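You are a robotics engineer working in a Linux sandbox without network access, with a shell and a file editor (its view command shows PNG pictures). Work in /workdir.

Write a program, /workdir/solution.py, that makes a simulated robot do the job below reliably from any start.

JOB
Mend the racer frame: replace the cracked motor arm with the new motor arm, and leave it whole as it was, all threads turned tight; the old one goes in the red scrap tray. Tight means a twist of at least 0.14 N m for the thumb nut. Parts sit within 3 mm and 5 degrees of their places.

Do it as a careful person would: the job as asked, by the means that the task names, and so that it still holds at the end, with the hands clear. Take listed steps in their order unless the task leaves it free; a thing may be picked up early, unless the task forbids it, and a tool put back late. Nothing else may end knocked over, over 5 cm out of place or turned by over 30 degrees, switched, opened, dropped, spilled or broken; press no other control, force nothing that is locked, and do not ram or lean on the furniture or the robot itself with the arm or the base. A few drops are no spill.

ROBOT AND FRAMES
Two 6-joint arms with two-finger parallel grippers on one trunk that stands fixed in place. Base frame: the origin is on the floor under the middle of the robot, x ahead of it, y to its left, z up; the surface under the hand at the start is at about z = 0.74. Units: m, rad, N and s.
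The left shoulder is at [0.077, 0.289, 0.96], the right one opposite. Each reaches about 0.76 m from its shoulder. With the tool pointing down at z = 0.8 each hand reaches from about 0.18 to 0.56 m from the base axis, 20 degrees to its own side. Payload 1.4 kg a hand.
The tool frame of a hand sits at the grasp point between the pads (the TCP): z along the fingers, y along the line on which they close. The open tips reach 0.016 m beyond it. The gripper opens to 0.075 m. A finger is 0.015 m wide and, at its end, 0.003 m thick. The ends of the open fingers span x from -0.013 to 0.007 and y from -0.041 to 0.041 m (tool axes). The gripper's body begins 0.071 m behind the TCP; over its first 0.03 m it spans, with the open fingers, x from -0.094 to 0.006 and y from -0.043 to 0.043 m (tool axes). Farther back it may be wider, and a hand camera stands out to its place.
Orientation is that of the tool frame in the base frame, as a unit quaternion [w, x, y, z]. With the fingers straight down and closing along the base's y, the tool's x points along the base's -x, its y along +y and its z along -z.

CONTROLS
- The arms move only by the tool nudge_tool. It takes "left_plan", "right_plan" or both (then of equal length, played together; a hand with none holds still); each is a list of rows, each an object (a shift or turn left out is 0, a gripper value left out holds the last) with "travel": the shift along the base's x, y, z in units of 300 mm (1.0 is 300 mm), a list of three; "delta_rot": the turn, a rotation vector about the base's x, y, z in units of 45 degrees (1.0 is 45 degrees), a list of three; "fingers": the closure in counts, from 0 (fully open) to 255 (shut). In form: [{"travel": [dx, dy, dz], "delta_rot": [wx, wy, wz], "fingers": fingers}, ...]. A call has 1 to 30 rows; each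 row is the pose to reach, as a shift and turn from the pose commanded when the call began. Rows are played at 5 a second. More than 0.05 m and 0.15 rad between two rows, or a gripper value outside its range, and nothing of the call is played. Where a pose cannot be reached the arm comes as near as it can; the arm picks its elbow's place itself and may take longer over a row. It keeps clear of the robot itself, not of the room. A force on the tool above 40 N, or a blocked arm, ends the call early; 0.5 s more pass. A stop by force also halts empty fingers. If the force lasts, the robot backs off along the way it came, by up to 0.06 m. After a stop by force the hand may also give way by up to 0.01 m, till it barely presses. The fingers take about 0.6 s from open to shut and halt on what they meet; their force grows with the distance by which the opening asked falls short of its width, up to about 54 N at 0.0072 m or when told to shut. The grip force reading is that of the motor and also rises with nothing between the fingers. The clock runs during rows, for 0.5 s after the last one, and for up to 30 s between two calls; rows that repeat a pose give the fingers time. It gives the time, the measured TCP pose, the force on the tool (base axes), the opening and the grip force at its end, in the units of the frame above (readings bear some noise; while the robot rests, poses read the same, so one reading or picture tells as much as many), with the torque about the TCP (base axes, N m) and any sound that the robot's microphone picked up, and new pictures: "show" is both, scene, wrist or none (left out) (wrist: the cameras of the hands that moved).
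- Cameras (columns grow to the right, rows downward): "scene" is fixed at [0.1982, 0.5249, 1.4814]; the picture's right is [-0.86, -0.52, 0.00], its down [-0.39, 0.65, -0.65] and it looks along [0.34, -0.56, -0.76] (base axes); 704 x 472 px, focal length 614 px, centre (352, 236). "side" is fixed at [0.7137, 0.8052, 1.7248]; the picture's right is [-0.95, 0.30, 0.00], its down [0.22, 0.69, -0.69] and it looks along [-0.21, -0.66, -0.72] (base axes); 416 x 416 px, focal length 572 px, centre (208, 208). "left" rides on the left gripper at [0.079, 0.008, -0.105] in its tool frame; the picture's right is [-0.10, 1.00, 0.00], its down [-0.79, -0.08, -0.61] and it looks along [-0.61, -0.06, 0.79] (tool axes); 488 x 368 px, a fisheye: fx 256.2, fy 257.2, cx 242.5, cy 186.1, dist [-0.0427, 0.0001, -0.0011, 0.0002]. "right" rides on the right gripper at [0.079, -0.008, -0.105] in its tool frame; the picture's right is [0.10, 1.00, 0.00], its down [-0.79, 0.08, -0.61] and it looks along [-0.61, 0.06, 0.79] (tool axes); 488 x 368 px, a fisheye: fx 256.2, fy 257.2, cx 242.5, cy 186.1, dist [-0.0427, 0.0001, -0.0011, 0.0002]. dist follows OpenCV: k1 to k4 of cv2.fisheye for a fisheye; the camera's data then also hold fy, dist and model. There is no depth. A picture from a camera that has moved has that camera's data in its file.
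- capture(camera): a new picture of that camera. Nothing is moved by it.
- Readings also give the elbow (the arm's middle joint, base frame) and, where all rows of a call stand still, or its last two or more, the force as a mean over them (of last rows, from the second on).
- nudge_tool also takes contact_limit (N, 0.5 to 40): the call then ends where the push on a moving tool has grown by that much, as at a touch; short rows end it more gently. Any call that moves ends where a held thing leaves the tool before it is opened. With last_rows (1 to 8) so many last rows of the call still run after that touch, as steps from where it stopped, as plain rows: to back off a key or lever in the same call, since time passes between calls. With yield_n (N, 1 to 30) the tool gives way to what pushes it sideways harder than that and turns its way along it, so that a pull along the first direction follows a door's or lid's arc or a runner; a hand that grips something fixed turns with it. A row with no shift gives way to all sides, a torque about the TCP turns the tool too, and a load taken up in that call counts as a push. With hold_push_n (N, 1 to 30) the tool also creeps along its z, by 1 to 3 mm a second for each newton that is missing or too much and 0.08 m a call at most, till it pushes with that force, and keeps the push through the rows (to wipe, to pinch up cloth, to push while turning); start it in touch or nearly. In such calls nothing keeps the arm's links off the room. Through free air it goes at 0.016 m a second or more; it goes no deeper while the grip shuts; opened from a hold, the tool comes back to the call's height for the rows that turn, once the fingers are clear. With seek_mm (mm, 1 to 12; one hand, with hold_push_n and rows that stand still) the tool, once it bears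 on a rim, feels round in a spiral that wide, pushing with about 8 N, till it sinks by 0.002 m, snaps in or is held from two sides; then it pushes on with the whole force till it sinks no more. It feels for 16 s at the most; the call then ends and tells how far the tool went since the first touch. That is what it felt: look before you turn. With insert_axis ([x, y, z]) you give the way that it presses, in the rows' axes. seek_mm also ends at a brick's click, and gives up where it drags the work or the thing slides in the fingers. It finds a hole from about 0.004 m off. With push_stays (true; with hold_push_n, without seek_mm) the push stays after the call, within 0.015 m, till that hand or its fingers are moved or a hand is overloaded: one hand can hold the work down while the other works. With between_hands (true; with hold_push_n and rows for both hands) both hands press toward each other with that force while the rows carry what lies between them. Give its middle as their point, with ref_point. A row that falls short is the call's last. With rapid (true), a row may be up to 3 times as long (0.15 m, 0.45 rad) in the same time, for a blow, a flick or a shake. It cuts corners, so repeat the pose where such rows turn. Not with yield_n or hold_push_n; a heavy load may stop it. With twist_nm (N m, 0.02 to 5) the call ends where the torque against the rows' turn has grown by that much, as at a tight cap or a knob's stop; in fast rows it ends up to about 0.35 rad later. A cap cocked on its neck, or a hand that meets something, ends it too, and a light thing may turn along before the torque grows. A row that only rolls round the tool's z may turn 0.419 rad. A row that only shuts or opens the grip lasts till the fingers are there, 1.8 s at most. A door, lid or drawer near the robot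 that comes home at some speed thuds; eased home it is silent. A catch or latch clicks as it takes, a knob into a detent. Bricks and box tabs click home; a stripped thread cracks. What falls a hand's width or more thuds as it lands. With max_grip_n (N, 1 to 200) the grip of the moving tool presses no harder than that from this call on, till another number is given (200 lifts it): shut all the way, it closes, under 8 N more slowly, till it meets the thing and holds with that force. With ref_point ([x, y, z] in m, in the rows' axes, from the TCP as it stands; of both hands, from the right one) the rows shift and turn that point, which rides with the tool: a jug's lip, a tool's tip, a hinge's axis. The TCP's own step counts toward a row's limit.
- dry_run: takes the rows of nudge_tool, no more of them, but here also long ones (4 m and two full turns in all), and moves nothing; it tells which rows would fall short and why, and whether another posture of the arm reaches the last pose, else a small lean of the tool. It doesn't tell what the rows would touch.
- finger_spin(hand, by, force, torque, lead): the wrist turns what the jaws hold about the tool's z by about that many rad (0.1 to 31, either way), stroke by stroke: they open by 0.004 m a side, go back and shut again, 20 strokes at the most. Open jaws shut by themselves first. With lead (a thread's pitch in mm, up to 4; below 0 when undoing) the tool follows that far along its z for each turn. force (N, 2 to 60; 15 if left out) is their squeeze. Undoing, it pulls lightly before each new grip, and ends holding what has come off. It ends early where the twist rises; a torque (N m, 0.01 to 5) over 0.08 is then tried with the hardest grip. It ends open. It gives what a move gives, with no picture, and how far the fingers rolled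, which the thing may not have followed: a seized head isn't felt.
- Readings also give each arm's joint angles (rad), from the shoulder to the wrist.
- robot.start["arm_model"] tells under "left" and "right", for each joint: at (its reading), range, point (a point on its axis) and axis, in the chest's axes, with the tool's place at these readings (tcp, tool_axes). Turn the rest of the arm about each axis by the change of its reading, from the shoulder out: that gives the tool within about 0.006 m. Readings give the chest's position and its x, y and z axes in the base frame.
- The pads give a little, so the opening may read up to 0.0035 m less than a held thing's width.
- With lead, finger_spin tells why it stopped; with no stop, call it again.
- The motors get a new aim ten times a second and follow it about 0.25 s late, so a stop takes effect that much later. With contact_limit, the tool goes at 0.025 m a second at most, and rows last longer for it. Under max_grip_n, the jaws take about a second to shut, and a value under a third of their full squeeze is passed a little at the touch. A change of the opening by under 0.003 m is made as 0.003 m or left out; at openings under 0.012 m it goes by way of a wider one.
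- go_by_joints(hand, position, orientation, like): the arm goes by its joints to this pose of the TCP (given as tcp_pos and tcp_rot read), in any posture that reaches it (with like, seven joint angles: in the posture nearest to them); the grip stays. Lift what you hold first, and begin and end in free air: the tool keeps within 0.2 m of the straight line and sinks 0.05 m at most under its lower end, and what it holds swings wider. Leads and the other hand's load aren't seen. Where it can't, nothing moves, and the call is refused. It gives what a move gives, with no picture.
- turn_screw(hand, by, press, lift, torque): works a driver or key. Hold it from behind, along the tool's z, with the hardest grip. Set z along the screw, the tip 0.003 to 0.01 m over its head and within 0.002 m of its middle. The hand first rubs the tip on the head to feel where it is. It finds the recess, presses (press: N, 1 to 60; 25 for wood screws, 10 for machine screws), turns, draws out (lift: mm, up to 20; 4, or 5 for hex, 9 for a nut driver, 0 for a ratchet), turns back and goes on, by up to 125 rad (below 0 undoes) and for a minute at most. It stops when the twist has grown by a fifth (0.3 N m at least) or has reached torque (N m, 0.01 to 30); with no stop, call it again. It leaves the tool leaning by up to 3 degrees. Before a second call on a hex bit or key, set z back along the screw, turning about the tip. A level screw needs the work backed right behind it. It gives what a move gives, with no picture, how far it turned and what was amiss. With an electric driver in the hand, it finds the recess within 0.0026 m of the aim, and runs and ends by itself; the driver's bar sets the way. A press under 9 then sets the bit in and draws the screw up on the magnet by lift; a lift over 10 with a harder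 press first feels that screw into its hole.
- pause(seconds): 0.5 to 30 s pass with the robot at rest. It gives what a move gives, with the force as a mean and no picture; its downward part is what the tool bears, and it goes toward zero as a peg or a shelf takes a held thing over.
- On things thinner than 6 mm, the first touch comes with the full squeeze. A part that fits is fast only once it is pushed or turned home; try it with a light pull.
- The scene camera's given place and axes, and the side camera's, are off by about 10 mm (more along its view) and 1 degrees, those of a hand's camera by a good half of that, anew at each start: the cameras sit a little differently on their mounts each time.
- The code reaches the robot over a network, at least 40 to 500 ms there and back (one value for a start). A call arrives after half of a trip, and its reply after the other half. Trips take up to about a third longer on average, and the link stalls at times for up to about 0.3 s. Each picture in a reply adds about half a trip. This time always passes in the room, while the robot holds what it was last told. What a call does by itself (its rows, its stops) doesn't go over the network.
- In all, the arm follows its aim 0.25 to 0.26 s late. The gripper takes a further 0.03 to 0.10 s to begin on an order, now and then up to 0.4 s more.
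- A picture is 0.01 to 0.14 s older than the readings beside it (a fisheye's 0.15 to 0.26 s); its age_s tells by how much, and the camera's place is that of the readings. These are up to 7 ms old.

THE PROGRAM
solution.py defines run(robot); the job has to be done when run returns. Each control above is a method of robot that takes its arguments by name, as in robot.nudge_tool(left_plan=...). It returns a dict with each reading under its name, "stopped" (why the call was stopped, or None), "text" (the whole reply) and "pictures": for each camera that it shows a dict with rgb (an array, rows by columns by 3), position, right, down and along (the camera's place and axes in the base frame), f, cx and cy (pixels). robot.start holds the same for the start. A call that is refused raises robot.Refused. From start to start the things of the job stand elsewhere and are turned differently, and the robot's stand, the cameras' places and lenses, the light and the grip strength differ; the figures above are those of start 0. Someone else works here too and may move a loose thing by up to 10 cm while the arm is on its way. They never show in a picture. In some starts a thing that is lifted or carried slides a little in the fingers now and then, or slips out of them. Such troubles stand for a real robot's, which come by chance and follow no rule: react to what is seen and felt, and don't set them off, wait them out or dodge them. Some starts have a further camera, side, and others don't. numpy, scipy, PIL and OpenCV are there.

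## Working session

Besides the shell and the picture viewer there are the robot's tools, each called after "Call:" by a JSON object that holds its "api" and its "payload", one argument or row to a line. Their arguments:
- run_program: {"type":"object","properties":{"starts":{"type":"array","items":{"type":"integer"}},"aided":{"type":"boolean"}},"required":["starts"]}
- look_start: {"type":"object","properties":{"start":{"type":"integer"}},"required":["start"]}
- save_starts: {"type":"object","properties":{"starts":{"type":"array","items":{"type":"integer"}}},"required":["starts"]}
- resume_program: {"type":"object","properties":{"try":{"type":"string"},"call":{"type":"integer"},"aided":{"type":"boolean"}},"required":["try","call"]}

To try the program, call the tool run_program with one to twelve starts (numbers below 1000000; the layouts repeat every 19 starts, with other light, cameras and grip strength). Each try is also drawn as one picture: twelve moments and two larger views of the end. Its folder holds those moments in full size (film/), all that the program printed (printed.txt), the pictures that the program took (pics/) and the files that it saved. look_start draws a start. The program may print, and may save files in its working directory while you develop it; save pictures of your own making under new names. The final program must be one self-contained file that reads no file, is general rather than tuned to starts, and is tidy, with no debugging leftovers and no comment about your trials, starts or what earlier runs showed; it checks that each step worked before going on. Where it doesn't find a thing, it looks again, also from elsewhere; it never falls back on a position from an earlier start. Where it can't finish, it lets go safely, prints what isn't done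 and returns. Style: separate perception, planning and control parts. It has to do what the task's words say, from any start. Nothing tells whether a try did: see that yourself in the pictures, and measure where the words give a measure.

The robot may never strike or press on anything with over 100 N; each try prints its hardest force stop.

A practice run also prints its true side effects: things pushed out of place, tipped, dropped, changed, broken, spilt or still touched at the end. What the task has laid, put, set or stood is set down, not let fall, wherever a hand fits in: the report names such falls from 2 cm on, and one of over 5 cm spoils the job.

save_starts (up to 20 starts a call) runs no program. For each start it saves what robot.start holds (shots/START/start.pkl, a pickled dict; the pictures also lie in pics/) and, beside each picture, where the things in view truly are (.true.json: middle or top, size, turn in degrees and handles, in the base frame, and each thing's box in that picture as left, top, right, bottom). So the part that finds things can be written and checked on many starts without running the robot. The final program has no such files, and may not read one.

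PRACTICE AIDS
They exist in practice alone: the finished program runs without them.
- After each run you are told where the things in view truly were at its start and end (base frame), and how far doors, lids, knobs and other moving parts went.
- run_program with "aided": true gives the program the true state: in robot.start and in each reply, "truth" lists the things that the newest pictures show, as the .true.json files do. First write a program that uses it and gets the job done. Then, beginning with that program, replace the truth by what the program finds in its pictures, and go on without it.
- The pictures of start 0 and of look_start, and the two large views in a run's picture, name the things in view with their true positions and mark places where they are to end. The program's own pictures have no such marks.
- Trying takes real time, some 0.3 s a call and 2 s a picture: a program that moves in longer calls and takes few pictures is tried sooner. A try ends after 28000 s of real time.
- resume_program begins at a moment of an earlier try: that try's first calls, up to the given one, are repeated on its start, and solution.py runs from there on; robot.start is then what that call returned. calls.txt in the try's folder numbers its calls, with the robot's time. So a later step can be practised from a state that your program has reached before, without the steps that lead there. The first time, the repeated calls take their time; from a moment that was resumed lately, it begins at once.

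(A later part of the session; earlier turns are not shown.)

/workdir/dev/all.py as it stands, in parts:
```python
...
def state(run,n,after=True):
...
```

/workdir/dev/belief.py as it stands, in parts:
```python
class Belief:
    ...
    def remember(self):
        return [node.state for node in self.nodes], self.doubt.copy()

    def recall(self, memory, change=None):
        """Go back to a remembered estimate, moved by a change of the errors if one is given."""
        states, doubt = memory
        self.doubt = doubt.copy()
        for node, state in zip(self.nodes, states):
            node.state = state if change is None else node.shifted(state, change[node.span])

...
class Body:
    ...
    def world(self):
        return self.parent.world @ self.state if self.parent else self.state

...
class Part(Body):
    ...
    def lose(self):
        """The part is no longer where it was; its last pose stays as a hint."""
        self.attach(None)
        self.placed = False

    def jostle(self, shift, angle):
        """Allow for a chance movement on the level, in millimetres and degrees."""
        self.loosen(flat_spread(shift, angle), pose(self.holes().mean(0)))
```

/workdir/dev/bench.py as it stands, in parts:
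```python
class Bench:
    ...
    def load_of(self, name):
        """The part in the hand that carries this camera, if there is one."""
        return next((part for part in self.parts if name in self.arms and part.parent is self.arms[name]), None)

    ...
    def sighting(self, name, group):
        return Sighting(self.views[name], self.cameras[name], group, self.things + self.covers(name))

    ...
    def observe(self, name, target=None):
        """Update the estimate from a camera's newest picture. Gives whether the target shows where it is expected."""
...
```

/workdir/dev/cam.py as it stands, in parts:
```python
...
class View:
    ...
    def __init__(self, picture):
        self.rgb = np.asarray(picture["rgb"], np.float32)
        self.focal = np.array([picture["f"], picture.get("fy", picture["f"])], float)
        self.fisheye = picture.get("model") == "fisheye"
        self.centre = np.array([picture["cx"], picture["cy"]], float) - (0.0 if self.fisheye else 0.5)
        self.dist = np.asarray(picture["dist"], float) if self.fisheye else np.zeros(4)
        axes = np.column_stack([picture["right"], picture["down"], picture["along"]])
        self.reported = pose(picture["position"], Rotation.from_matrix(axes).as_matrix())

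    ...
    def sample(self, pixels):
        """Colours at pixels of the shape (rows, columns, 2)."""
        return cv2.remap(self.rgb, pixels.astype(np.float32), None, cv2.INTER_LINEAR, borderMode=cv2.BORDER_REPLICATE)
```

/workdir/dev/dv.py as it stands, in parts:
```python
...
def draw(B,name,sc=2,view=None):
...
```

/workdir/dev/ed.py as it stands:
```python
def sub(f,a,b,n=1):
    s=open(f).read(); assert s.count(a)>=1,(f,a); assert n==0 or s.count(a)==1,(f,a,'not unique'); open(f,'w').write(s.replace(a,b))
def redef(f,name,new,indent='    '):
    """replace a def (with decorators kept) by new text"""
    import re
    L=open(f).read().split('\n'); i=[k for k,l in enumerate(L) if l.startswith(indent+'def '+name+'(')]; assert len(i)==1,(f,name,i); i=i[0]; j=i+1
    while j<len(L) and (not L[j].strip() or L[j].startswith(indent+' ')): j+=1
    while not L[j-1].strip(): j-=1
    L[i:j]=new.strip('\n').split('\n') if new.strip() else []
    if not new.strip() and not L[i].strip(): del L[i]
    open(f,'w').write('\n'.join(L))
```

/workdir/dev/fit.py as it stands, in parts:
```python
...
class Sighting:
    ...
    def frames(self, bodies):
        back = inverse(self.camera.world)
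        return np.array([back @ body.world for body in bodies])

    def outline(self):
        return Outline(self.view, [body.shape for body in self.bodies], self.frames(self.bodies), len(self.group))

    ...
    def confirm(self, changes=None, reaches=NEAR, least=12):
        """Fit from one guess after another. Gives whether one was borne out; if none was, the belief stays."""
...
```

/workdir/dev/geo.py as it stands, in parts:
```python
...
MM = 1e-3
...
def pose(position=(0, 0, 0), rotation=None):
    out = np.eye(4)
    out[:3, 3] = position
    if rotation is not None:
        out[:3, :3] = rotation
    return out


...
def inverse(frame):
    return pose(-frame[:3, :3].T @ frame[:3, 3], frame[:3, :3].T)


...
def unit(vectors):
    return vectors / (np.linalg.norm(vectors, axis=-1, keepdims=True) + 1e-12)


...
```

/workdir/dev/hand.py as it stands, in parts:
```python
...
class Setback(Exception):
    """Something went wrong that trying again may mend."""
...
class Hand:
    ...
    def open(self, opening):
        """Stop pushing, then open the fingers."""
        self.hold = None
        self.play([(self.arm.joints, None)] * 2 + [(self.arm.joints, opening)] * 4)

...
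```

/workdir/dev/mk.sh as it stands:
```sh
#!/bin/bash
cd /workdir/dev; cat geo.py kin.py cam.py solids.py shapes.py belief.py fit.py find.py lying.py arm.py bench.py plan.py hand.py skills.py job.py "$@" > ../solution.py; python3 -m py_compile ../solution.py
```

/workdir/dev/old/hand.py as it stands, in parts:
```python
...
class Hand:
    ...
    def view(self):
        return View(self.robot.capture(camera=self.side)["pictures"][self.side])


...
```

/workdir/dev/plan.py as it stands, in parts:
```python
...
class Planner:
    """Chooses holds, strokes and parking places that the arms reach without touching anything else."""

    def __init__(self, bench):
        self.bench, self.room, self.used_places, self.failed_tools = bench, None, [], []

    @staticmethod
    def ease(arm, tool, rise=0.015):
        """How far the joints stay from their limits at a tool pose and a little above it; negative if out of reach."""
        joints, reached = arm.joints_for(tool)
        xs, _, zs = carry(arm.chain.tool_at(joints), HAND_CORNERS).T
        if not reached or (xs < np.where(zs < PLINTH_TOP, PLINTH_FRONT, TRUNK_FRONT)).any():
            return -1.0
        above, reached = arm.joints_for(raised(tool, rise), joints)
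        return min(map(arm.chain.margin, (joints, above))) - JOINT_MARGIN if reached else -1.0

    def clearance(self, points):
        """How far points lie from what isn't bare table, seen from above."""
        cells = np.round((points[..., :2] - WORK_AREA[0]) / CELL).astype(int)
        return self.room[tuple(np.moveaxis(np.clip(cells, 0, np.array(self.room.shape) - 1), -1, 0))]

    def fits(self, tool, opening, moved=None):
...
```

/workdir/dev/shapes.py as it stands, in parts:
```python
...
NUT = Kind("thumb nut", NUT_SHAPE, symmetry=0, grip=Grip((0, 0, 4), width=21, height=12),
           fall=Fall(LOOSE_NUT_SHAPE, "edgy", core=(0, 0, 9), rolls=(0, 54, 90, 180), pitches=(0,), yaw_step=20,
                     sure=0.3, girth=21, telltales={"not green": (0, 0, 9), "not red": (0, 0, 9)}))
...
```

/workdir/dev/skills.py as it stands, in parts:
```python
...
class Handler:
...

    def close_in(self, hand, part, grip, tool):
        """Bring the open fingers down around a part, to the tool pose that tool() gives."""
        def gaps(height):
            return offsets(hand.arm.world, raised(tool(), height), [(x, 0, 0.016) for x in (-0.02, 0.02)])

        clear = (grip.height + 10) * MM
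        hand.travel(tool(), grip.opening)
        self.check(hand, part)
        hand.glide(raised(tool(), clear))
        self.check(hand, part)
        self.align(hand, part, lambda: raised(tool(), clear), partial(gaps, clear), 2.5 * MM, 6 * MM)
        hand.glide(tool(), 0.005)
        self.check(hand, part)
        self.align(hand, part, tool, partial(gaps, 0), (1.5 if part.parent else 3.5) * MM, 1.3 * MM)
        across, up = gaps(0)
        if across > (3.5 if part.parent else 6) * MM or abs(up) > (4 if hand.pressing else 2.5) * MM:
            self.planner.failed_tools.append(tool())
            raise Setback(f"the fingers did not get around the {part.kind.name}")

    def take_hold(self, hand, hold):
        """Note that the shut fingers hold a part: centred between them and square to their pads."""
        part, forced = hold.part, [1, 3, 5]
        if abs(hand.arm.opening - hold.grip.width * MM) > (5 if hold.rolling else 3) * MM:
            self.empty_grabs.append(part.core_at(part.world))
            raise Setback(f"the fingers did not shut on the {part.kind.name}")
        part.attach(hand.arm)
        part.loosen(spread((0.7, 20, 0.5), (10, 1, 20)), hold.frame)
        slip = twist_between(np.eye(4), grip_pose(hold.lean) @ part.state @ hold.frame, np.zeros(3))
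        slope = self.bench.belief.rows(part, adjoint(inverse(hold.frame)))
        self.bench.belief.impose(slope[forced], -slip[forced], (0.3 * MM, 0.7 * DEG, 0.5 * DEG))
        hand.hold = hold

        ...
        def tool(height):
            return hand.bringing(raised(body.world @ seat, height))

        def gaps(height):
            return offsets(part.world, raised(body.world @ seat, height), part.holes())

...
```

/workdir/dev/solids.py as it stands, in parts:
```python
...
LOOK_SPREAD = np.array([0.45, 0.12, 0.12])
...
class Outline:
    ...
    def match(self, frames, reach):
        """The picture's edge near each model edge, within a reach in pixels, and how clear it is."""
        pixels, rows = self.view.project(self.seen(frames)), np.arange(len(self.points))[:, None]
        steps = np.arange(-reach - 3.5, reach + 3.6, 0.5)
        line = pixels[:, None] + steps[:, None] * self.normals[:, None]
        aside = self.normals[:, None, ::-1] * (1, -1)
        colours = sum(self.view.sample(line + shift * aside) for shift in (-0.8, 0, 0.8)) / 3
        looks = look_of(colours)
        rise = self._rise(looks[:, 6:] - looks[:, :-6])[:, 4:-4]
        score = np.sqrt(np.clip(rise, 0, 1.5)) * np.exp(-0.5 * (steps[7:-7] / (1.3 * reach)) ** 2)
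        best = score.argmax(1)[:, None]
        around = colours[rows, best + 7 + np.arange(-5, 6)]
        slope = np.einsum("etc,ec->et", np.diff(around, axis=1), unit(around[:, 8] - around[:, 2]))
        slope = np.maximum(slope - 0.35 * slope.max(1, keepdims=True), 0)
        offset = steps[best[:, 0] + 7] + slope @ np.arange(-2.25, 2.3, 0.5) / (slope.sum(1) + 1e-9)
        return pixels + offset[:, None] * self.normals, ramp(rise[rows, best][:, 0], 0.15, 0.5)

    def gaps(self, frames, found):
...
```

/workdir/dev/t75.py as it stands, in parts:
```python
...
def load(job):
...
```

```bash
cd /workdir/dev; cat lying.py | sed -n 1,66p; sed -n 95,190p lying.py
```

```text
RELIEF_CELLS = 80


def disc(size):
    return cv2.getStructuringElement(cv2.MORPH_ELLIPSE, (size, size))


def soften(layer, blur):
    return cv2.GaussianBlur(layer.astype(np.float32), (0, 0), blur)


def edge_field(layers):
    """A picture's edges as complex numbers: the square of their strength, at twice their direction."""
    return (cv2.Sobel(layers, -1, 1, 0) + 1j * cv2.Sobel(layers, -1, 0, 1)) ** 2


class Glimpse(Overhead):
    """A close picture, with the direction of those of its edges that no known thing accounts for."""

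    def __init__(self, view, camera, table, things, covers, sought):
        super().__init__(view, camera, table, covers)
        self.depth, known = self.render([thing for thing in things if thing.shape is not BOX_SHAPE] + covers, 2)
        edges = self.unexplained_edges(known, sought is NUT)
        self.grain = {blur: soften(np.dstack([edges.real, edges.imag]), blur) for blur in (1, 2, 4, 5)}
        crossed = soften(np.abs(edges), 5) - np.linalg.norm(self.grain[5], axis=-1)
        other_motors = cv2.dilate(np.float32(known == MATERIALS.index("purple")), disc(13))
        # Among red walls a motor mirrors them, and only its grey top tells it.
        on_red = cv2.erode(np.float32(known == MATERIALS.index("red")), disc(7)) * self.kinds["grey"]
        self.kinds.update(edgy=2 * np.maximum(crossed, 0), green=cv2.blur(self.kinds["green"], (41, 41)),
                          purple=soften(np.maximum(self.kinds["purple"] * (1 - other_motors), on_red), 5))

    def unexplained_edges(self, known, wary):
        """The picture's edge field without the outlines of known things; if wary, also without their slots and rims."""
        box = cv2.morphologyEx(cv2.medianBlur(self.kinds["teal"], 5), cv2.MORPH_CLOSE, disc(21)) > 0.5
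        plain = cv2.dilate(np.uint8(box | np.isin(known, [UNKNOWN, SHINY])), disc(7)) == 0
        lined = cv2.dilate(known, disc(7)) != cv2.erode(known, disc(7))
        if wary:
            painted = cv2.morphologyEx(self.kinds["red"] + self.kinds["green"], cv2.MORPH_CLOSE, disc(5))
            plain &= cv2.erode(painted, disc(5)) < 0.5
            lined |= known == MATERIALS.index("dark")
        looks = look_of(self.view.rgb)
        edges = edge_field(soften(looks, 1) - 0.7 * soften(looks, 3))
        strength = np.abs(edges).sum(-1)
        edges = edges.sum(-1) / (strength + 25 * np.median(strength[plain]) + 0.06)
        outlines = edge_field(soften(known, 1.5))
        outlines /= np.abs(outlines) + 0.01
        outlines = soften(outlines.real, 3) + 1j * soften(outlines.imag, 3)
        parallel = ramp(np.cos(np.angle(edges * outlines.conj())), -0.2, 0.5)
        return edges * plain * (1 - lined * parallel)

    def likeness(self, shape, frame, trials, blur):
        """How well the picture shows the edges of a shape at trial poses, which lie near a frame."""
        near = self.back @ frame
        edges = [solid.edges(inverse(near)[:3, 3]) for solid in shape]
        points, tangents = (np.vstack(part)[::blur] for part in zip(*edges))
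        seen = carry(near, points)
        shown = first_hits([shape], [near], unit(seen))[0] > np.linalg.norm(seen, axis=1) - 0.7 * MM
        along = (self.view.project(seen + 1e-4 * tangents @ near[:3, :3].T) - self.view.project(seen))[shown] @ (1, 1j)
        across = -along ** 2 / np.abs(along) / np.abs(along).max()
        seen = carry_all(self.back @ trials, points[shown])
        pixels = self.view.project(seen).astype(np.float32)
        clear = cv2.remap(self.depth, pixels, None, cv2.INTER_NEAREST) > np.linalg.norm(seen, axis=-1) - 6 * MM
        grain = cv2.remap(self.grain[blur], pixels, None, cv2.INTER_LINEAR) * clear[..., None]
        agreement = across.real @ grain[..., 0] + across.imag @ grain[..., 1]
        return agreement / math.sqrt(np.abs(across).sum() * 100 / blur)

    def oddness(self, trials):
        """How much speaks against poses: that the part is sunk into something, floats, or perches on something."""
        over_floor, over_top = (heights.min(0) for heights in self.heights(carry_all(trials, self.corners)))
        core_over_top = self.heights(carry_all(trials, [self.core]))[1][0]
        sunk = ramp(over_floor, -2 * MM, -12 * MM) + ramp(core_over_top, 0.7 * self.core[2], -3 * MM)
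        return (sunk + ramp(over_top, 2 * MM, 12 * MM)) / 2 + 0.05 * ramp(over_floor, 3 * MM, 8 * MM)

    def clusters(self, reach):
        """Groups of places at which all glimpses show something like the part's core, the likeliest first."""
        xs, ys = (np.arange(-reach, reach, CELL) + centre for centre in self.middle)
        heights = np.arange(8, 64, 2.5 if self.small else 5) * MM
        places = lattice(xs, ys, TABLE_HEIGHT + heights)
        looks = [np.dstack([glimpse.layer(self.fall.look, xs, ys, height, 0.05) for height in heights])
                 for glimpse in self.glimpses]
        score = np.sqrt(looks).mean(0) * (1 - 2 * heights)
        if self.small:
            on_floor, on_top = (np.abs(over - 10 * MM) < 3 * MM for over in self.heights(places))
            score *= np.maximum(on_floor, 0.7 * on_top)
        for _ in range(30 if self.small else 3):
            top, distance = score.max(), np.linalg.norm(places - places.reshape(-1, 3)[score.argmax()], axis=-1)
            if top < 0.25:
                return
            yield places[(distance < 16 * MM) & (score > (0.5 if self.small else 0.8) * top)]
            score[distance < (16 if self.small else 30) * MM] = 0

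    def postures(self):
        """The ways in which the part may lie, as poses that put its core at the origin."""
        for roll, pitch in itertools.product(self.fall.rolls, self.fall.pitches):
            yaws = np.arange(0, 360 / max(1, self.kind.symmetry), self.fall.yaw_step)
            for yaw in yaws if self.kind.symmetry or roll % 180 else [0]:
                rotation = Rotation.from_euler("xyz", (roll, pitch, yaw), degrees=True).as_matrix()
                yield pose(-rotation @ self.core, rotation)

    def scores(self, frame, trials, blur):
        likeness = [glimpse.likeness(self.fall.shape, frame, trials, blur) for glimpse in self.glimpses]
        return np.mean(likeness, 0) - self.oddness(trials)

    def best_of(self, frame, trials, blur):
        scores = self.scores(frame, trials, blur)
        return scores.max(), trials[scores.argmax()]

    def polish(self, frame, blurs):
        """Climb from a pose to a better one: each round of random poses is spread like the best of the one before."""
        pivot, lever = self.corners.mean(0), max(10 * MM, np.ptp(self.corners[:, 0]) / 3)
        scatter = np.eye(6) * (blurs[0] * MM) ** 2
        for blur in blurs:
            steps = np.vstack([np.zeros(6), self.random.multivariate_normal(np.zeros(6), scatter, 200)])
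            moves = np.tile(np.eye(4), (len(steps), 1, 1))
            moves[:, :3, 3] = steps[:, :3]
            moves[:, :3, :3] = Rotation.from_rotvec(steps[:, 3:] / (12 * MM, lever, lever)).as_matrix()
            trials = frame @ pose(pivot) @ moves @ pose(-pivot)
            scores = self.scores(frame, trials, blur)
            best = steps[np.argsort(-scores)[:20]]
            frame, scatter = trials[scores.argmax()], best.T @ best / len(best) + np.eye(6) * (0.1 * blur * MM) ** 2
        return scores.max(), frame

    def distinct(self, found, count, angle):
        """The best few of some scored poses, leaving out those that lie near a better one and are turned like it."""
        kept = []
        for score, frame in sorted(found, key=lambda pair: -pair[0]):
            if len(kept) < count and not any(np.linalg.norm(carry(frame, self.core) - carry(other, self.core)) < 12 * MM
                                             and self.turned(frame, other) < angle for _, other in kept):
                kept.append((score, frame))
        return kept

    def turned(self, frame, other):
        between = inverse(other) @ frame
        return np.linalg.norm(turn_of(between[:3, :3])) if self.kind.symmetry else tilt_of(between)

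    def aloneness(self, frame):
        """How clearly a small part at a pose has bare table all around it, so that nothing else can pass for it."""
        around = circle(*carry(frame, self.core), 24 * MM, 24)[0]
        bare = [glimpse.looks("table", around[None], 0).mean() for glimpse in self.glimpses]
        return ramp(np.median(bare), 0.65, 0.9) * self.small

    def true_colours(self, frame):
        """How well the glimpses bear out the looks that the part has at a pose."""
        looks = [np.mean([glimpse.looks(look, carry(frame, metres([[spot]])), 0.5) for glimpse in self.glimpses])
                 for look, spot in self.fall.telltales.items()]
        return ramp(np.array(looks), 0.15, 0.6).prod()

    def find(self, reach):
        """The likeliest places of the part within a reach of the middle: how well it fits at each, and its pose."""
        blur, found = 2 if self.small else 4, []
        for places in self.clusters(reach):
            middle, shifts = pose(places.mean(0)), np.array([pose(place) for place in places])
            found += [self.best_of(middle @ posture, shifts @ posture, blur) for posture in self.postures()]
        for count, blurs in ((40, (blur,) * 4), (15, (blur,) * 3 + (2,) * 5), (7, (2,) * 4 + (1,) * 8)):
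            found = [self.polish(frame, blurs) for _, frame in self.distinct(found, count, 6 * DEG)]
        found = [(score * self.true_colours(frame) * (1 + self.aloneness(frame)), frame) for score, frame in found]
        return self.distinct(found, 3, math.inf)
```

```bash
cd /workdir/dev; export OMP_NUM_THREADS=1 OPENBLAS_NUM_THREADS=1; ls ../runs | sed 's/_start.*//' | uniq -c | tail -12 | tr '\n' ' '; cat > t84.py <<'E'
exec(open('/workdir/dev/all.py').read())
import re
runs=[os.path.basename(d) for d in sorted(glob.glob('/workdir/runs/031_start*'))]
NEG=[cv2.imread('/workdir/runs/033_start205/pics/%d_left.png'%k)[:,:,::-1].astype(np.float32) for k in (327,328,329,334,336,337)]
pos=[];neg=[]
for run in runs:
    for l in open(f'/workdir/runs/{run}/dbg.txt'):
        m=re.match(r'\[(\d+)\] ok .* (n[01]) (\d+)/(\d+) \| thumb',l)
        if not m or 'held' in l: continue
        try: rep,B,name,t,_,truth=state(run,int(m[1]),False)
        except Exception as e: continue
        if t is None or t.kind is not NUT or t.parent or t.askew or name!='left': continue
        t.jostle(0.7,1); mem=B.belief.remember()
        S=B.sighting(name,[t]); ok=S.confirm(); pos.append((ok,S.share,S.agreeing.sum(),run,m[1]))
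        h=(B.arms[name].world@pose((0,0,0.016)))[2,3]-0.74
        if len(pos)%2==0:
          B.belief.recall(mem); B.views[name].rgb=NEG[3 if h>0.05 else 0 if h>0.018 else 2].copy()
          S=B.sighting(name,[t]); ok=S.confirm(); neg.append((ok,S.share,h))
P=np.array([p[:3] for p in pos],float); N=np.array(neg,float)
print('pos',len(P),P[:,0].mean(),np.percentile(P[:,1],[0,2,5,25,50]).round(2).tolist(),[p[3:] for p in pos if not p[0]])
print('neg',len(N),N[:,0].mean(),np.percentile(N[:,1],[50,75,95,100]).round(2).tolist())
E
time python3 t84.py
```

```text
     12 022      12 023       6 024      12 025      12 026       1 027       1 028       1 029       1 030      12 031       1 032      12 033 pos 161 1.0 [0.6, 0.67, 0.75, 0.83, 0.87] []
neg 80 1.0 [0.7, 0.73, 0.76, 0.81]
real	0m36.619s
user	0m33.647s
sys	0m2.273s
```

```bash
cd /workdir/dev; export OMP_NUM_THREADS=1 OPENBLAS_NUM_THREADS=1; cat > t85.py <<'E'
import cv2,glob,numpy as np
np.set_printoptions(suppress=True,precision=1,linewidth=200)
for d in sorted(glob.glob('/workdir/runs/033_start*')+glob.glob('/workdir/runs/031_start17[0-5]')):
    fs=sorted(glob.glob(d+'/pics/*left.png'))[100:250:30]; R=[];M=[];G=[]
    for f in fs:
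        im=cv2.imread(f).astype(np.float32); b=cv2.GaussianBlur(im,(0,0),2); r=(im-b)
        G.append(np.median(np.linalg.norm(im[:,2:]-im[:,:-2],axis=-1)))
        R.append(r[20:-20,90:-90].reshape(-1,3)); M.append(b[20:-20,90:-90].mean(-1).ravel())
    R=np.vstack(R);M=np.concatenate(M); out=[];hue=[]
    for lo,hi in((10,30),(30,50),(50,80),(80,120),(120,170)):
        k=(M>lo)&(M<hi); out.append(1.48*np.median(np.abs(R[k][:,1])) if k.sum()>100 else 0); hue.append(1.48*np.median(np.abs(R[k][:,0]-R[k][:,2])) if k.sum()>100 else 0)
    print(d[-3:],'g',np.array(out),'b-r',np.array(hue),'grain',np.array(G))
E
python3 t85.py
```

```text
170 g [2.  4.  2.9 1.6 1.9] b-r [0.9 1.2 1.2 1.  0.9] grain [3.3 3.5 3.2 3.  3.3]
171 g [2.9 1.9 6.  1.6 1.1] b-r [0.8 0.8 1.2 0.9 0.7] grain [2.4 2.2 3.  2.4 3. ]
172 g [2.4 4.9 4.9 2.  2. ] b-r [1.1 1.5 1.7 1.3 1.2] grain [4.1 4.1]
173 g [2.4 3.8 4.9 1.8 1.4] b-r [0.9 1.1 1.4 1.1 0.9] grain [3.7 3.  3.  3.6 3.2]
174 g [1.4 3.  2.4 1.  0.9] b-r [0.6 0.9 0.9 0.7 0.6] grain [1.7 2.2 1.7 2.4 2.2]
175 g [2.5 5.  8.2 2.7 1.9] b-r [1.1 1.4 1.7 1.4 1.2] grain [4.1 4.1 4.6 4.2 3.7]
200 g [3.4 4.9 6.3 3.4 3.1] b-r [1.6 1.8 2.1 1.8 1.7] grain [6.2 5.9 6.4 5.4 5.9]
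201 g [2.5 2.8 3.7 2.  1.7] b-r [1.  1.2 1.5 1.2 1. ] grain [3.5 3.5 4.1 4.1 3.7]
202 g [3.5 4.4 5.8 4.  2.7] b-r [1.5 1.6 1.9 1.9 1.6] grain [5.8 5.4 6.  5.  5.8]
203 g [2.3 2.2 5.  2.3 1.4] b-r [0.7 0.8 1.2 1.1 0.9] grain [3.  3.  3.  3.5 3. ]
204 g [3.  5.7 5.2 2.9 2.8] b-r [1.4 1.6 1.8 1.6 1.4] grain [5.4 4.7 5.5 5.7 5.7]
205 g [3.  4.3 3.5 2.5 2.6] b-r [1.4 1.7 1.7 1.5 1.5] grain [5.5 4.9 4.7 4.7 4.9]
206 g [1.6 4.2 3.4 1.2 1.2] b-r [0.8 1.1 1.1 0.8 0.7] grain [3.  2.4 2.4 2.8 2.4]
207 g [1.5 3.5 2.3 1.1 1.4] b-r [0.7 1.  1.  0.7 0.7] grain [2.2 2.  2.4 2.4 2.4]
208 g [1.5 3.6 2.1 1.2 1.2] b-r [0.7 1.  0.9 0.8 0.7] grain [2.4 2.8 2.2 2.4 2.4]
209 g [3.9 3.4 6.3 3.3 2.8] b-r [1.5 1.6 2.  1.7 1.6] grain [5.2 5.7 6.2 5.1 5.7]
210 g [1.8 2.5 2.7 1.4 1.3] b-r [0.8 1.  1.2 0.9 0.8] grain [2.4 3.  3.5 2.8 3. ]
211 g [3.  4.7 4.6 2.5 3.3] b-r [1.4 1.6 1.8 1.5 1.5] grain [5.1 4.9 5.4 5. ]
```

```bash
cd /workdir/dev; cat find.py
```

```text
CELL = 3 * MM
WORK_AREA = np.array([[0.12, -0.48], [0.72, 0.63]])


def table_look(view, camera):
    """The table's look in a picture: the commonest bright hue over the work area."""
    spots = lattice(*(np.linspace(low, high, 60) for low, high in WORK_AREA.T), TABLE_HEIGHT)
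    pixels = view.project(carry(inverse(camera), spots))
    looks = look_of(view.sample(pixels))[view.shows(pixels)]
    looks = looks[(looks[:, 0] > 4.1) & (np.abs(looks[:, 1] - 0.3) < 0.35) & (np.abs(looks[:, 2]) < 0.2)]
    if len(looks) < 30:
        return np.array(LOOKS["table"])
    crowd = (np.abs(looks[:, 1] - looks[:, 1, None]) < 0.04).sum(1)
    return np.median(looks[np.abs(looks[:, 1] - looks[crowd.argmax(), 1]) < 0.07], axis=0)


class Overhead:
    """A picture seen as from above: how much each spot of the work area looks like each kind of surface."""

    def __init__(self, view, camera, table, covers=()):
        self.view, self.back = view, inverse(camera)
        shade, blue, green = np.moveaxis(look_of(cv2.GaussianBlur(view.rgb, (0, 0), 0.8)) - table, -1, 0)
        plain = ramp(np.abs(green), 0.25, 0.13)
        purple = ramp(green, -0.15, -0.3) * ramp(blue, -0.1, 0.05)
        self.kinds = {
            "table": plain * ramp(np.abs(blue), 0.17, 0.1) * ramp(shade, -1.2, -0.8),
            "grey": plain * np.maximum(ramp(blue, -0.08, -0.16) * ramp(blue, -0.6, -0.45), ramp(shade, -0.5, -0.9)),
            "purple": cv2.blur(cv2.dilate(purple, np.ones((5, 5))), (3, 3)),
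            "green": ramp(green, 0.2, 0.35) * ramp(blue, -0.3, -0.45),
            "teal": ramp(green, 0.25, 0.4) * ramp(blue, -0.45, -0.3),
            "red": ramp(blue, -0.6, -0.85) * ramp(green, -0.15, -0.3)}
        self.kinds.update({"not " + kind: 1 - self.kinds[kind] for kind in ("table", "green", "red", "teal")})
        self.clear = np.ones(shade.shape, np.float32)
        if covers:
            self.clear = cv2.erode(np.isinf(self.render(covers, 4)[0]).astype(np.float32), np.ones((9, 9)))

    def render(self, bodies, step):
        """Depth and material of the bodies at each pixel, worked out at every so many."""
        size = self.view.rgb.shape[1::-1]
        coarse = lattice(*(np.arange(step // 2, side, step) for side in size)).swapaxes(0, 1)
        shapes, frames = [body.shape for body in bodies], [self.back @ body.world for body in bodies]
        return [cv2.resize(np.float32(hits.reshape(coarse.shape[:2])), size, interpolation=cv2.INTER_NEAREST)
                for hits in first_hits(shapes, frames, self.view.rays(coarse.reshape(-1, 2)))]

    def looks(self, kind, spots, unseen):
        """How much rows of spots look like a kind of surface; those that the picture doesn't show get a given value."""
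        pixels = self.view.project(carry(self.back, spots)).astype(np.float32)
        seen = self.view.shows(pixels) * cv2.remap(self.clear, pixels, None, cv2.INTER_LINEAR)
        return np.float32(seen * cv2.remap(self.kinds[kind], pixels, None, cv2.INTER_LINEAR) + (1 - seen) * unseen)

    def layer(self, kind, xs, ys, height, unseen):
        return self.looks(kind, lattice(xs, ys, TABLE_HEIGHT + height), unseen)

    def locate(self, marks, area, yaws, allowed=lambda spots, yaw: True):
        """The pose on the table at which a thing's marks fit best, and how well they do, from 0 to 1."""
        border = math.ceil(max(math.hypot(x, y) for spots in marks.values() for x, y, _ in spots) * MM / CELL)
        xs, ys = (np.arange(low - border * CELL, high + border * CELL, CELL) for low, high in np.transpose(area))
        layers = {(kind, z): self.layer(kind, xs, ys, z * MM, 0.45)
                  for kind, spots in marks.items() for z in {spot[2] for spot in spots}}
        xs, ys = xs[border:-border], ys[border:-border]
        grid = lattice(xs, ys)
        best = 0.0, flat_pose(xs[0], ys[0], TABLE_HEIGHT)
        for yaw in yaws:
            score = np.ones(grid.shape[:2], np.float32) * allowed(grid, yaw)
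            for kind, spots in marks.items():
                cells = border + np.round(carry(flat_pose(0, 0, 0, yaw), spots) * MM / CELL).astype(int)
                score *= sum(layers[kind, spot[2]][i:i + len(xs), j:j + len(ys)]
                             for spot, (i, j, _) in zip(spots, cells)) / len(spots)
            score = cv2.blur(score, (3, 3)) / 2 + score / 2
            i, j = np.unravel_index(score.argmax(), score.shape)
            if score[i, j] > best[0]:
                best = float(score[i, j]), flat_pose(xs[i], ys[j], TABLE_HEIGHT, yaw)
        return best
```

```bash
cd /workdir/dev; export OMP_NUM_THREADS=1 OPENBLAS_NUM_THREADS=1; cat > t84.py <<'E'
exec(open('/workdir/dev/all.py').read())
import re
runs=[os.path.basename(d) for d in sorted(glob.glob('/workdir/runs/031_start*')+glob.glob('/workdir/runs/026_start*'))]
NEG=[cv2.imread('/workdir/runs/033_start205/pics/%d_left.png'%k)[:,:,::-1].astype(np.float32) for k in (327,328,329,334,336,337)]
TH=[0.255,0.4,0.55,0.7,0.9,1.2]
_ramp=ramp; RAW={}
def ramp(v,a,b):
    if (a,b)==(0.15,0.5): RAW['r']=v
    return _ramp(v,a,b)
def shares(B,name,group,t):
    S=B.sighting(name,group); ol=S.outline(); fr=S.frames(group)
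    if not len(ol.points): return None
    f,_=ol.match(fr,1.5); g=np.abs(ol.gaps(fr,f)[0])<1; own=ol.owner==group.index(t)
    if own.sum()<12: return None
    return [(g&(RAW['r']>T))[own].mean() for T in TH]
C={'loose':[],'neg':[],'stud':[],'held':[]}; rng=np.random.default_rng(0)
for run in runs:
    for l in open(f'/workdir/runs/{run}/dbg.txt'):
        m=re.match(r'\[(\d+)\] ok .*\| thumb',l)
        if not m: continue
        if (' h ' in l or 'held' in l) and rng.random()<0.7: continue
        try: rep,B,name,t,_,truth=state(run,int(m[1]),True)
        except Exception as e: continue
        if B.load_of(name): t=B.load_of(name); k='held'
        elif t is None or t.askew: continue
        else: k='stud' if t.parent else 'loose'
        s=shares(B,name,[t],t)
        if s: C[k].append(s+[int(run[-3:]),int(m[1])])
        if k=='loose' and name=='left' and rng.random()<0.4:
          h=(B.arms[name].world@pose((0,0,0.016)))[2,3]-0.74; t.jostle(0.7,1)
          B.views[name].rgb=NEG[3 if h>0.05 else 0 if h>0.018 else 2].copy()
          S=B.sighting(name,[t]); S.confirm(); s=shares(B,name,[t],t)
          if s: C['neg'].append(s+[int(run[-3:]),int(m[1])])
np.set_printoptions(precision=2)
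pickle.dump(C,open('/workdir/v/t84.pkl','wb'))
for k,v in C.items():
    v=np.array(v); print(k,len(v)); print(np.percentile(v[:,:6],[100,99,90,50] if k=='neg' else [0,1,5,50],axis=0))
E
time python3 t84.py
```

```text
loose 271
[[0.61 0.61 0.59 0.56 0.54 0.49]
 [0.67 0.67 0.64 0.63 0.61 0.56]
 [0.77 0.75 0.72 0.69 0.68 0.63]
 [0.88 0.87 0.85 0.84 0.8  0.76]]
neg 111
[[0.77 0.74 0.67 0.58 0.45 0.34]
 [0.76 0.73 0.66 0.57 0.42 0.21]
 [0.73 0.68 0.6  0.5  0.35 0.16]
 [0.65 0.51 0.29 0.12 0.03 0.  ]]
stud 722
[[0.61 0.58 0.56 0.54 0.44 0.43]
 [0.72 0.66 0.6  0.57 0.54 0.5 ]
 [0.78 0.76 0.71 0.65 0.6  0.57]
 [0.88 0.87 0.86 0.84 0.82 0.76]]
held 266
[[0.51 0.5  0.43 0.36 0.21 0.11]
 [0.58 0.56 0.48 0.45 0.35 0.32]
 [0.74 0.73 0.71 0.68 0.66 0.62]
 [0.98 0.97 0.97 0.96 0.94 0.91]]
real	0m59.486s
user	0m53.552s
sys	0m3.851s
```

```bash
cd /workdir/dev; export OMP_NUM_THREADS=1 OPENBLAS_NUM_THREADS=1; python3 - <<'E'
s=open('t84.py').read()
s=s.replace("    return [(g&(RAW['r']>T))[own].mean() for T in TH]","""    v=B.views[name]; aside=ol.normals[:,None,::-1]*(1,-1); line=f[:,None]+np.array([-1.5,1.5])[:,None]*ol.normals[:,None]
    c=sum(v.sample(line+k*aside) for k in (-0.8,0,0.8))/3
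    exp=np.linalg.norm(ol.weights*LOOK_SPREAD,axis=1)**-1
    grain=np.median(np.linalg.norm(v.rgb[:,2:]-v.rgb[:,:-2],axis=-1))
    return [dict(g=g[own],r=RAW['r'][own],d=np.linalg.norm(c[:,1]-c[:,0],axis=1)[own],exp=exp[own],grain=grain)]""")
s=s[:s.index('for k,v in C.items()')]
open('t86.py','w').write(s)
E
python3 t86.py; cat > t87.py <<'E'
import pickle,numpy as np
np.set_printoptions(precision=2,suppress=True)
C=pickle.load(open('/workdir/v/t84.pkl','rb'))
print(np.unique(np.concatenate([c[0]['exp'] for k in C for c in C[k]]).round(2),return_counts=True))
rules={'now':lambda e:e['r']>.255}
for T in (.7,.9,1.1): rules['table %.1f'%T]=lambda e,T=T:e['r']>np.where(np.abs(e['exp']-2.48)<.05,T,.255)
for k in (1.5,2,2.5,3): rules['grain %.1f'%k]=lambda e,k=k:(e['r']>.255)&(e['d']>k*e['grain'])
for k in (8,12): rules['abs %.1f'%k]=lambda e,k=k:(e['r']>.255)&(e['d']>k)
for n,f in rules.items():
    print('%-10s'%n,*[(k+' '+str(np.percentile([(c[0]['g']&f(c[0])).mean() for c in v],[100,90,50] if k=='neg' else [0,1,5]))) for k,v in C.items()])
E
python3 t87.py
```

```text
(array([ 0.89,  1.56,  2.48,  3.11,  8.02,  8.09, 11.18]), array([10212, 11054, 37906, 37618,   588, 14265,   546]))
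now        loose [0.61 0.67 0.77] neg [0.77 0.73 0.65] stud [0.61 0.72 0.78] held [0.51 0.58 0.74]
table 0.7  loose [0.56 0.63 0.69] neg [0.64 0.55 0.27] stud [0.61 0.72 0.78] held [0.44 0.49 0.71]
table 0.9  loose [0.54 0.61 0.68] neg [0.53 0.46 0.22] stud [0.61 0.72 0.78] held [0.21 0.48 0.69]
table 1.1  loose [0.52 0.58 0.65] neg [0.46 0.36 0.21] stud [0.61 0.72 0.78] held [0.12 0.47 0.65]
grain 1.5  loose [0.61 0.66 0.76] neg [0.29 0.22 0.15] stud [0.6  0.69 0.76] held [0.47 0.52 0.74]
grain 2.0  loose [0.61 0.65 0.73] neg [0.23 0.11 0.05] stud [0.57 0.66 0.74] held [0.46 0.49 0.71]
grain 2.5  loose [0.49 0.56 0.68] neg [0.13 0.05 0.01] stud [0.52 0.63 0.71] held [0.39 0.46 0.66]
grain 3.0  loose [0.38 0.48 0.62] neg [0.09 0.02 0.  ] stud [0.51 0.61 0.69] held [0.38 0.44 0.66]
abs 8.0    loose [0.5  0.63 0.72] neg [0.27 0.17 0.1 ] stud [0.57 0.67 0.74] held [0.43 0.47 0.7 ]
abs 12.0   loose [0.39 0.44 0.55] neg [0.14 0.05 0.01] stud [0.52 0.61 0.68] held [0.29 0.4  0.64]
```

```bash
cd /workdir/dev; export OMP_NUM_THREADS=1 OPENBLAS_NUM_THREADS=1; python3 - <<'E'
exec(open('ed.py').read())
sub('cam.py','''        self.focal = np.array(''','''        self.noise = np.median(np.linalg.norm(self.rgb[::3, 2:] - self.rgb[::3, :-2], axis=-1))
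        self.focal = np.array(''')
sub('solids.py','''        slope = np.einsum("etc,ec->et", np.diff(around, axis=1), unit(around[:, 8] - around[:, 2]))
''','''        contrast = around[:, 8] - around[:, 2]
        slope = np.einsum("etc,ec->et", np.diff(around, axis=1), unit(contrast))
''')
sub('solids.py','''        return pixels + offset[:, None] * self.normals, ramp(rise[rows, best][:, 0], 0.15, 0.5)
''','''        mere_noise = self.either_way & (np.linalg.norm(contrast, axis=1) < 1.5 * self.view.noise)
        return pixels + offset[:, None] * self.normals, ramp(rise[rows, best][:, 0], 0.15, 0.5) * ~mere_noise
''')
sub('skills.py','''            self.planner.failed_tools.append(tool())
            raise Setback(f"the fingers did not get around the {part.kind.name}")
''','''            self.planner.failed_tools.append(tool())
            self.missed(part, "get around")
''')
sub('skills.py','''            raise Setback(f"the fingers did not shut on the {part.kind.name}")
''','''            self.missed(part, "shut on")
''')
sub('skills.py','''    def close_in(self,''','''    @staticmethod
    def missed(part, aim):
        """Give up a grab that has failed. If the part is a loose one, it has to be found anew."""
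        if not part.parent:
            part.lose()
        raise Setback(f"the fingers did not {aim} the {part.kind.name}")

    def close_in(self,''')
s=open('t84.py').read()
open('t88.py','w').write('''exec(open('/workdir/dev/all.py').read())
import re
runs=[os.path.basename(d) for d in sorted(glob.glob('/workdir/runs/031_start*')+glob.glob('/workdir/runs/026_start*'))]
NEG=[cv2.imread('/workdir/runs/033_start205/pics/%d_left.png'%k)[:,:,::-1].astype(np.float32) for k in (327,328,329,334,336,337)]
noise=lambda rgb: np.median(np.linalg.norm(rgb[::3, 2:] - rgb[::3, :-2], axis=-1))
C={'loose':[],'neg':[],'stud':[],'held':[]}; rng=np.random.default_rng(0)
for run in runs:
    for l in open(f'/workdir/runs/{run}/dbg.txt'):
        m=re.match(r'\\[(\\d+)\\] ok .*\\| thumb',l)
        if not m: continue
        if (' h ' in l or 'held' in l) and rng.random()<0.8: continue
        try:
            rep,B,name,t,_,truth=state(run,int(m[1]),True); t=B.load_of(name) or t; ref=inverse(B.cameras[name].world)@t.world
            rep,B,name,t0,_,truth=state(run,int(m[1]),False)
        except Exception as e: continue
        if t.askew and not B.load_of(name): continue
        k='held' if B.load_of(name) else 'stud' if t.parent else 'loose'; mem=B.belief.remember()
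        ok=B.observe(name,t0); d=np.linalg.norm(((inverse(B.cameras[name].world)@t.world)-ref)[:3,3])/MM
        C[k].append((ok,d,int(run[-3:]),int(m[1])))
        if k=='loose' and name=='left' and rng.random()<0.4:
          B.belief.recall(mem); h=(B.arms[name].world@pose((0,0,0.016)))[2,3]-0.74; t.jostle(0.7,1)
          B.views[name].rgb=NEG[3 if h>0.05 else 0 if h>0.018 else 2].copy(); B.views[name].noise=noise(B.views[name].rgb)
          S=B.sighting(name,[t]); C['neg'].append((S.confirm(),S.share,0,0))
np.set_printoptions(precision=2)
for k,v in C.items():
    v=np.array(v,float); print(k,len(v),'ok %.3f'%v[:,0].mean(),np.percentile(v[:,1],[50,90,99,100]), '' if k=='neg' else v[(v[:,0]==0)|(v[:,1]>1)].tolist())
''')
E
time python3 t88.py
```

```text
Still running in the background as job /tmp/bash_jobs.1000/9caeff257955 (pid 15637).
```

```bash
cat /tmp/bash_jobs.1000/9caeff257955/stdout /tmp/bash_jobs.1000/9caeff257955/stderr | cut -c1-1200
```

```text
loose 271 ok 1.000 [0.   0.03 0.08 0.25] []
neg 111 ok 0.000 [0.11 0.19 0.31 0.46] 
stud 482 ok 1.000 [0.   0.02 0.05 0.12] []
held 187 ok 1.000 [ 0.    0.02  0.1  19.1 ] [[1.0, 19.097398856376962, 176.0, 127.0]]

real	10m32.838s
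user	10m22.419s
sys	0m5.044s
```

```bash
cd /workdir/dev; export OMP_NUM_THREADS=1 OPENBLAS_NUM_THREADS=1; for r in 031_start176; do grep -n "^\[12[4-9]\]\|^\[13[0-1]\]" ../runs/$r/dbg.txt | cut -c1-230; done; python3 - <<'E'
exec(open('/workdir/dev/all.py').read())
ims=[]
rep,B,name,t,_,truth=state('031_start176',127,False); ims.append(draw(B,name,1)); B.observe(name,t); ims.append(draw(B,name,1))
rep,B,name,t,_,truth=state('031_start176',127,True); ims.append(draw(B,name,1))
cv2.imwrite('/workdir/v/s.png',cv2.resize(np.hstack([i[40:300,120:380] for i in ims]),None,fx=2,fy=2))
E
```

```text
198:[124]     T [-0.04, -0.09, -0.04] F [-3.5, 1.9, -1.2] w20.7 g36
200:[125] ok  tip [584.7 152.9  50.  -85.2] w32.8 F[-3.5  0.2  0.2] racer 621/765 (crk 60/77 n1 64/79 plate 130/156) h 5.72 | thumb true [582 149  47] y-167 t0 err [ 2.5  8.5 -0.3]
201:[126] ok  tip [585.  153.7  47.3 -85.2] w32.8 F[-1.3 -0.6  0.4] racer 606/744 (crk 59/77 n1 67/77 plate 126/152) h 5.69 | thumb true [582 149  47] y-167 t0 err [ 2.5  8.4 -0.3]
203:[127] -- take_hold
204:[127] ok  tip [593.7 162.5  63.2  57.1] w20.7 F[-3.7  1.6 -0.4] n1 52/79 !n1 45/45 !racer 51/800 (crk 0/2 plate 1/155) held [56.6 -3.2 38.7  0.8  2.1] | thumb true [582 149  47] y-27 t1 err [ 6.6  4.9 -0.3]
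205:[127] -- draw_out
206:[128] height 45.6 racer lift inf [([0.53, 0.15, 0.763], 0)]
207:[130] ok  tip [579.7 155.   38.6 -84.2] w32.6 F[-2.1  0.7  0.2] racer 548/721 (crk 57/87 n1 54/64 plate 109/144) h 6.05 | thumb true [582 149  47] y-28 t0 err [2.3 7.1 0. ]
208:[131] ok  tip [580.9 152.3  40.5 -84.4] w32.6 F[0.5 0.2 0. ] racer 565/723 (crk 58/89 n1 63/69 plate 110/149) h 6.09 | thumb true [582 149  47] y-28 t0 err [2.3 6.8 0.1]
```

View /workdir/v/s.png

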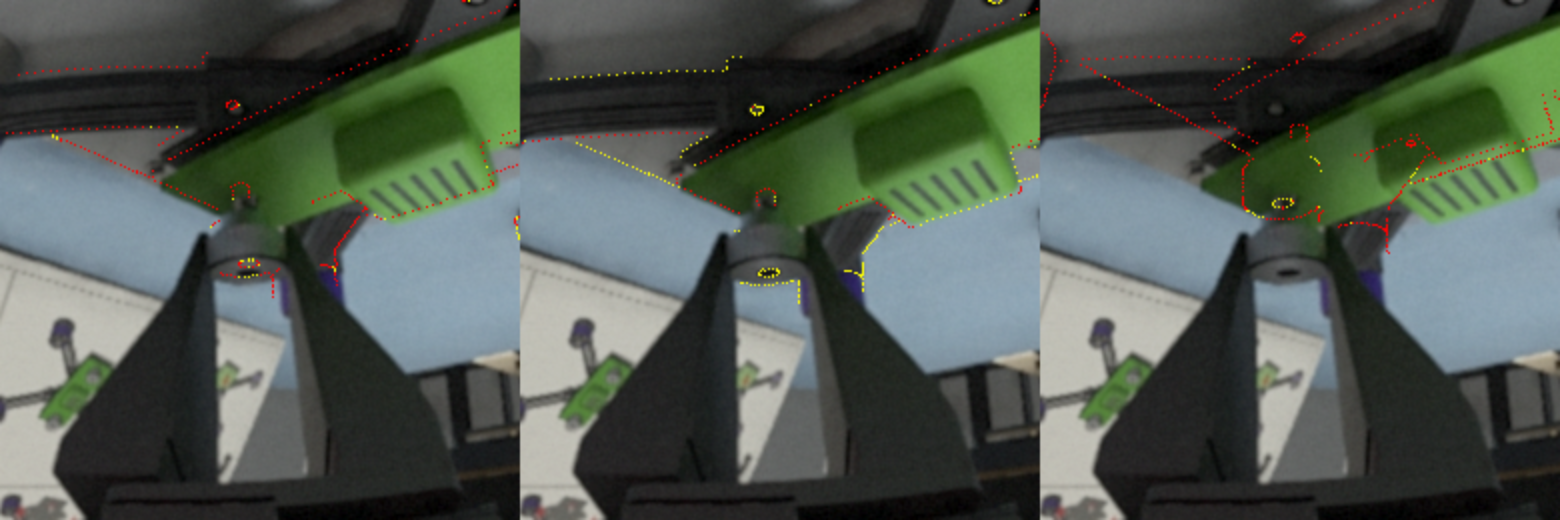

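```bash
cd /workdir/dev; ./mk.sh; python3 lint.py; cp ../solution.py build_034.py
```

```text
unused [] attrs set()
unused local edges {'eye'}
unused local move_aside {'frame'}
foreign attrs ['Refused', 'as_matrix', 'as_rotvec', 'capture', 'default_rng', 'equations', 'from_euler', 'from_matrix', 'from_quat', 'from_rotvec', 'multivariate_normal', 'nudge_tool', 'product', 'start']
lines 2409 longest 120 triple blank 0
```

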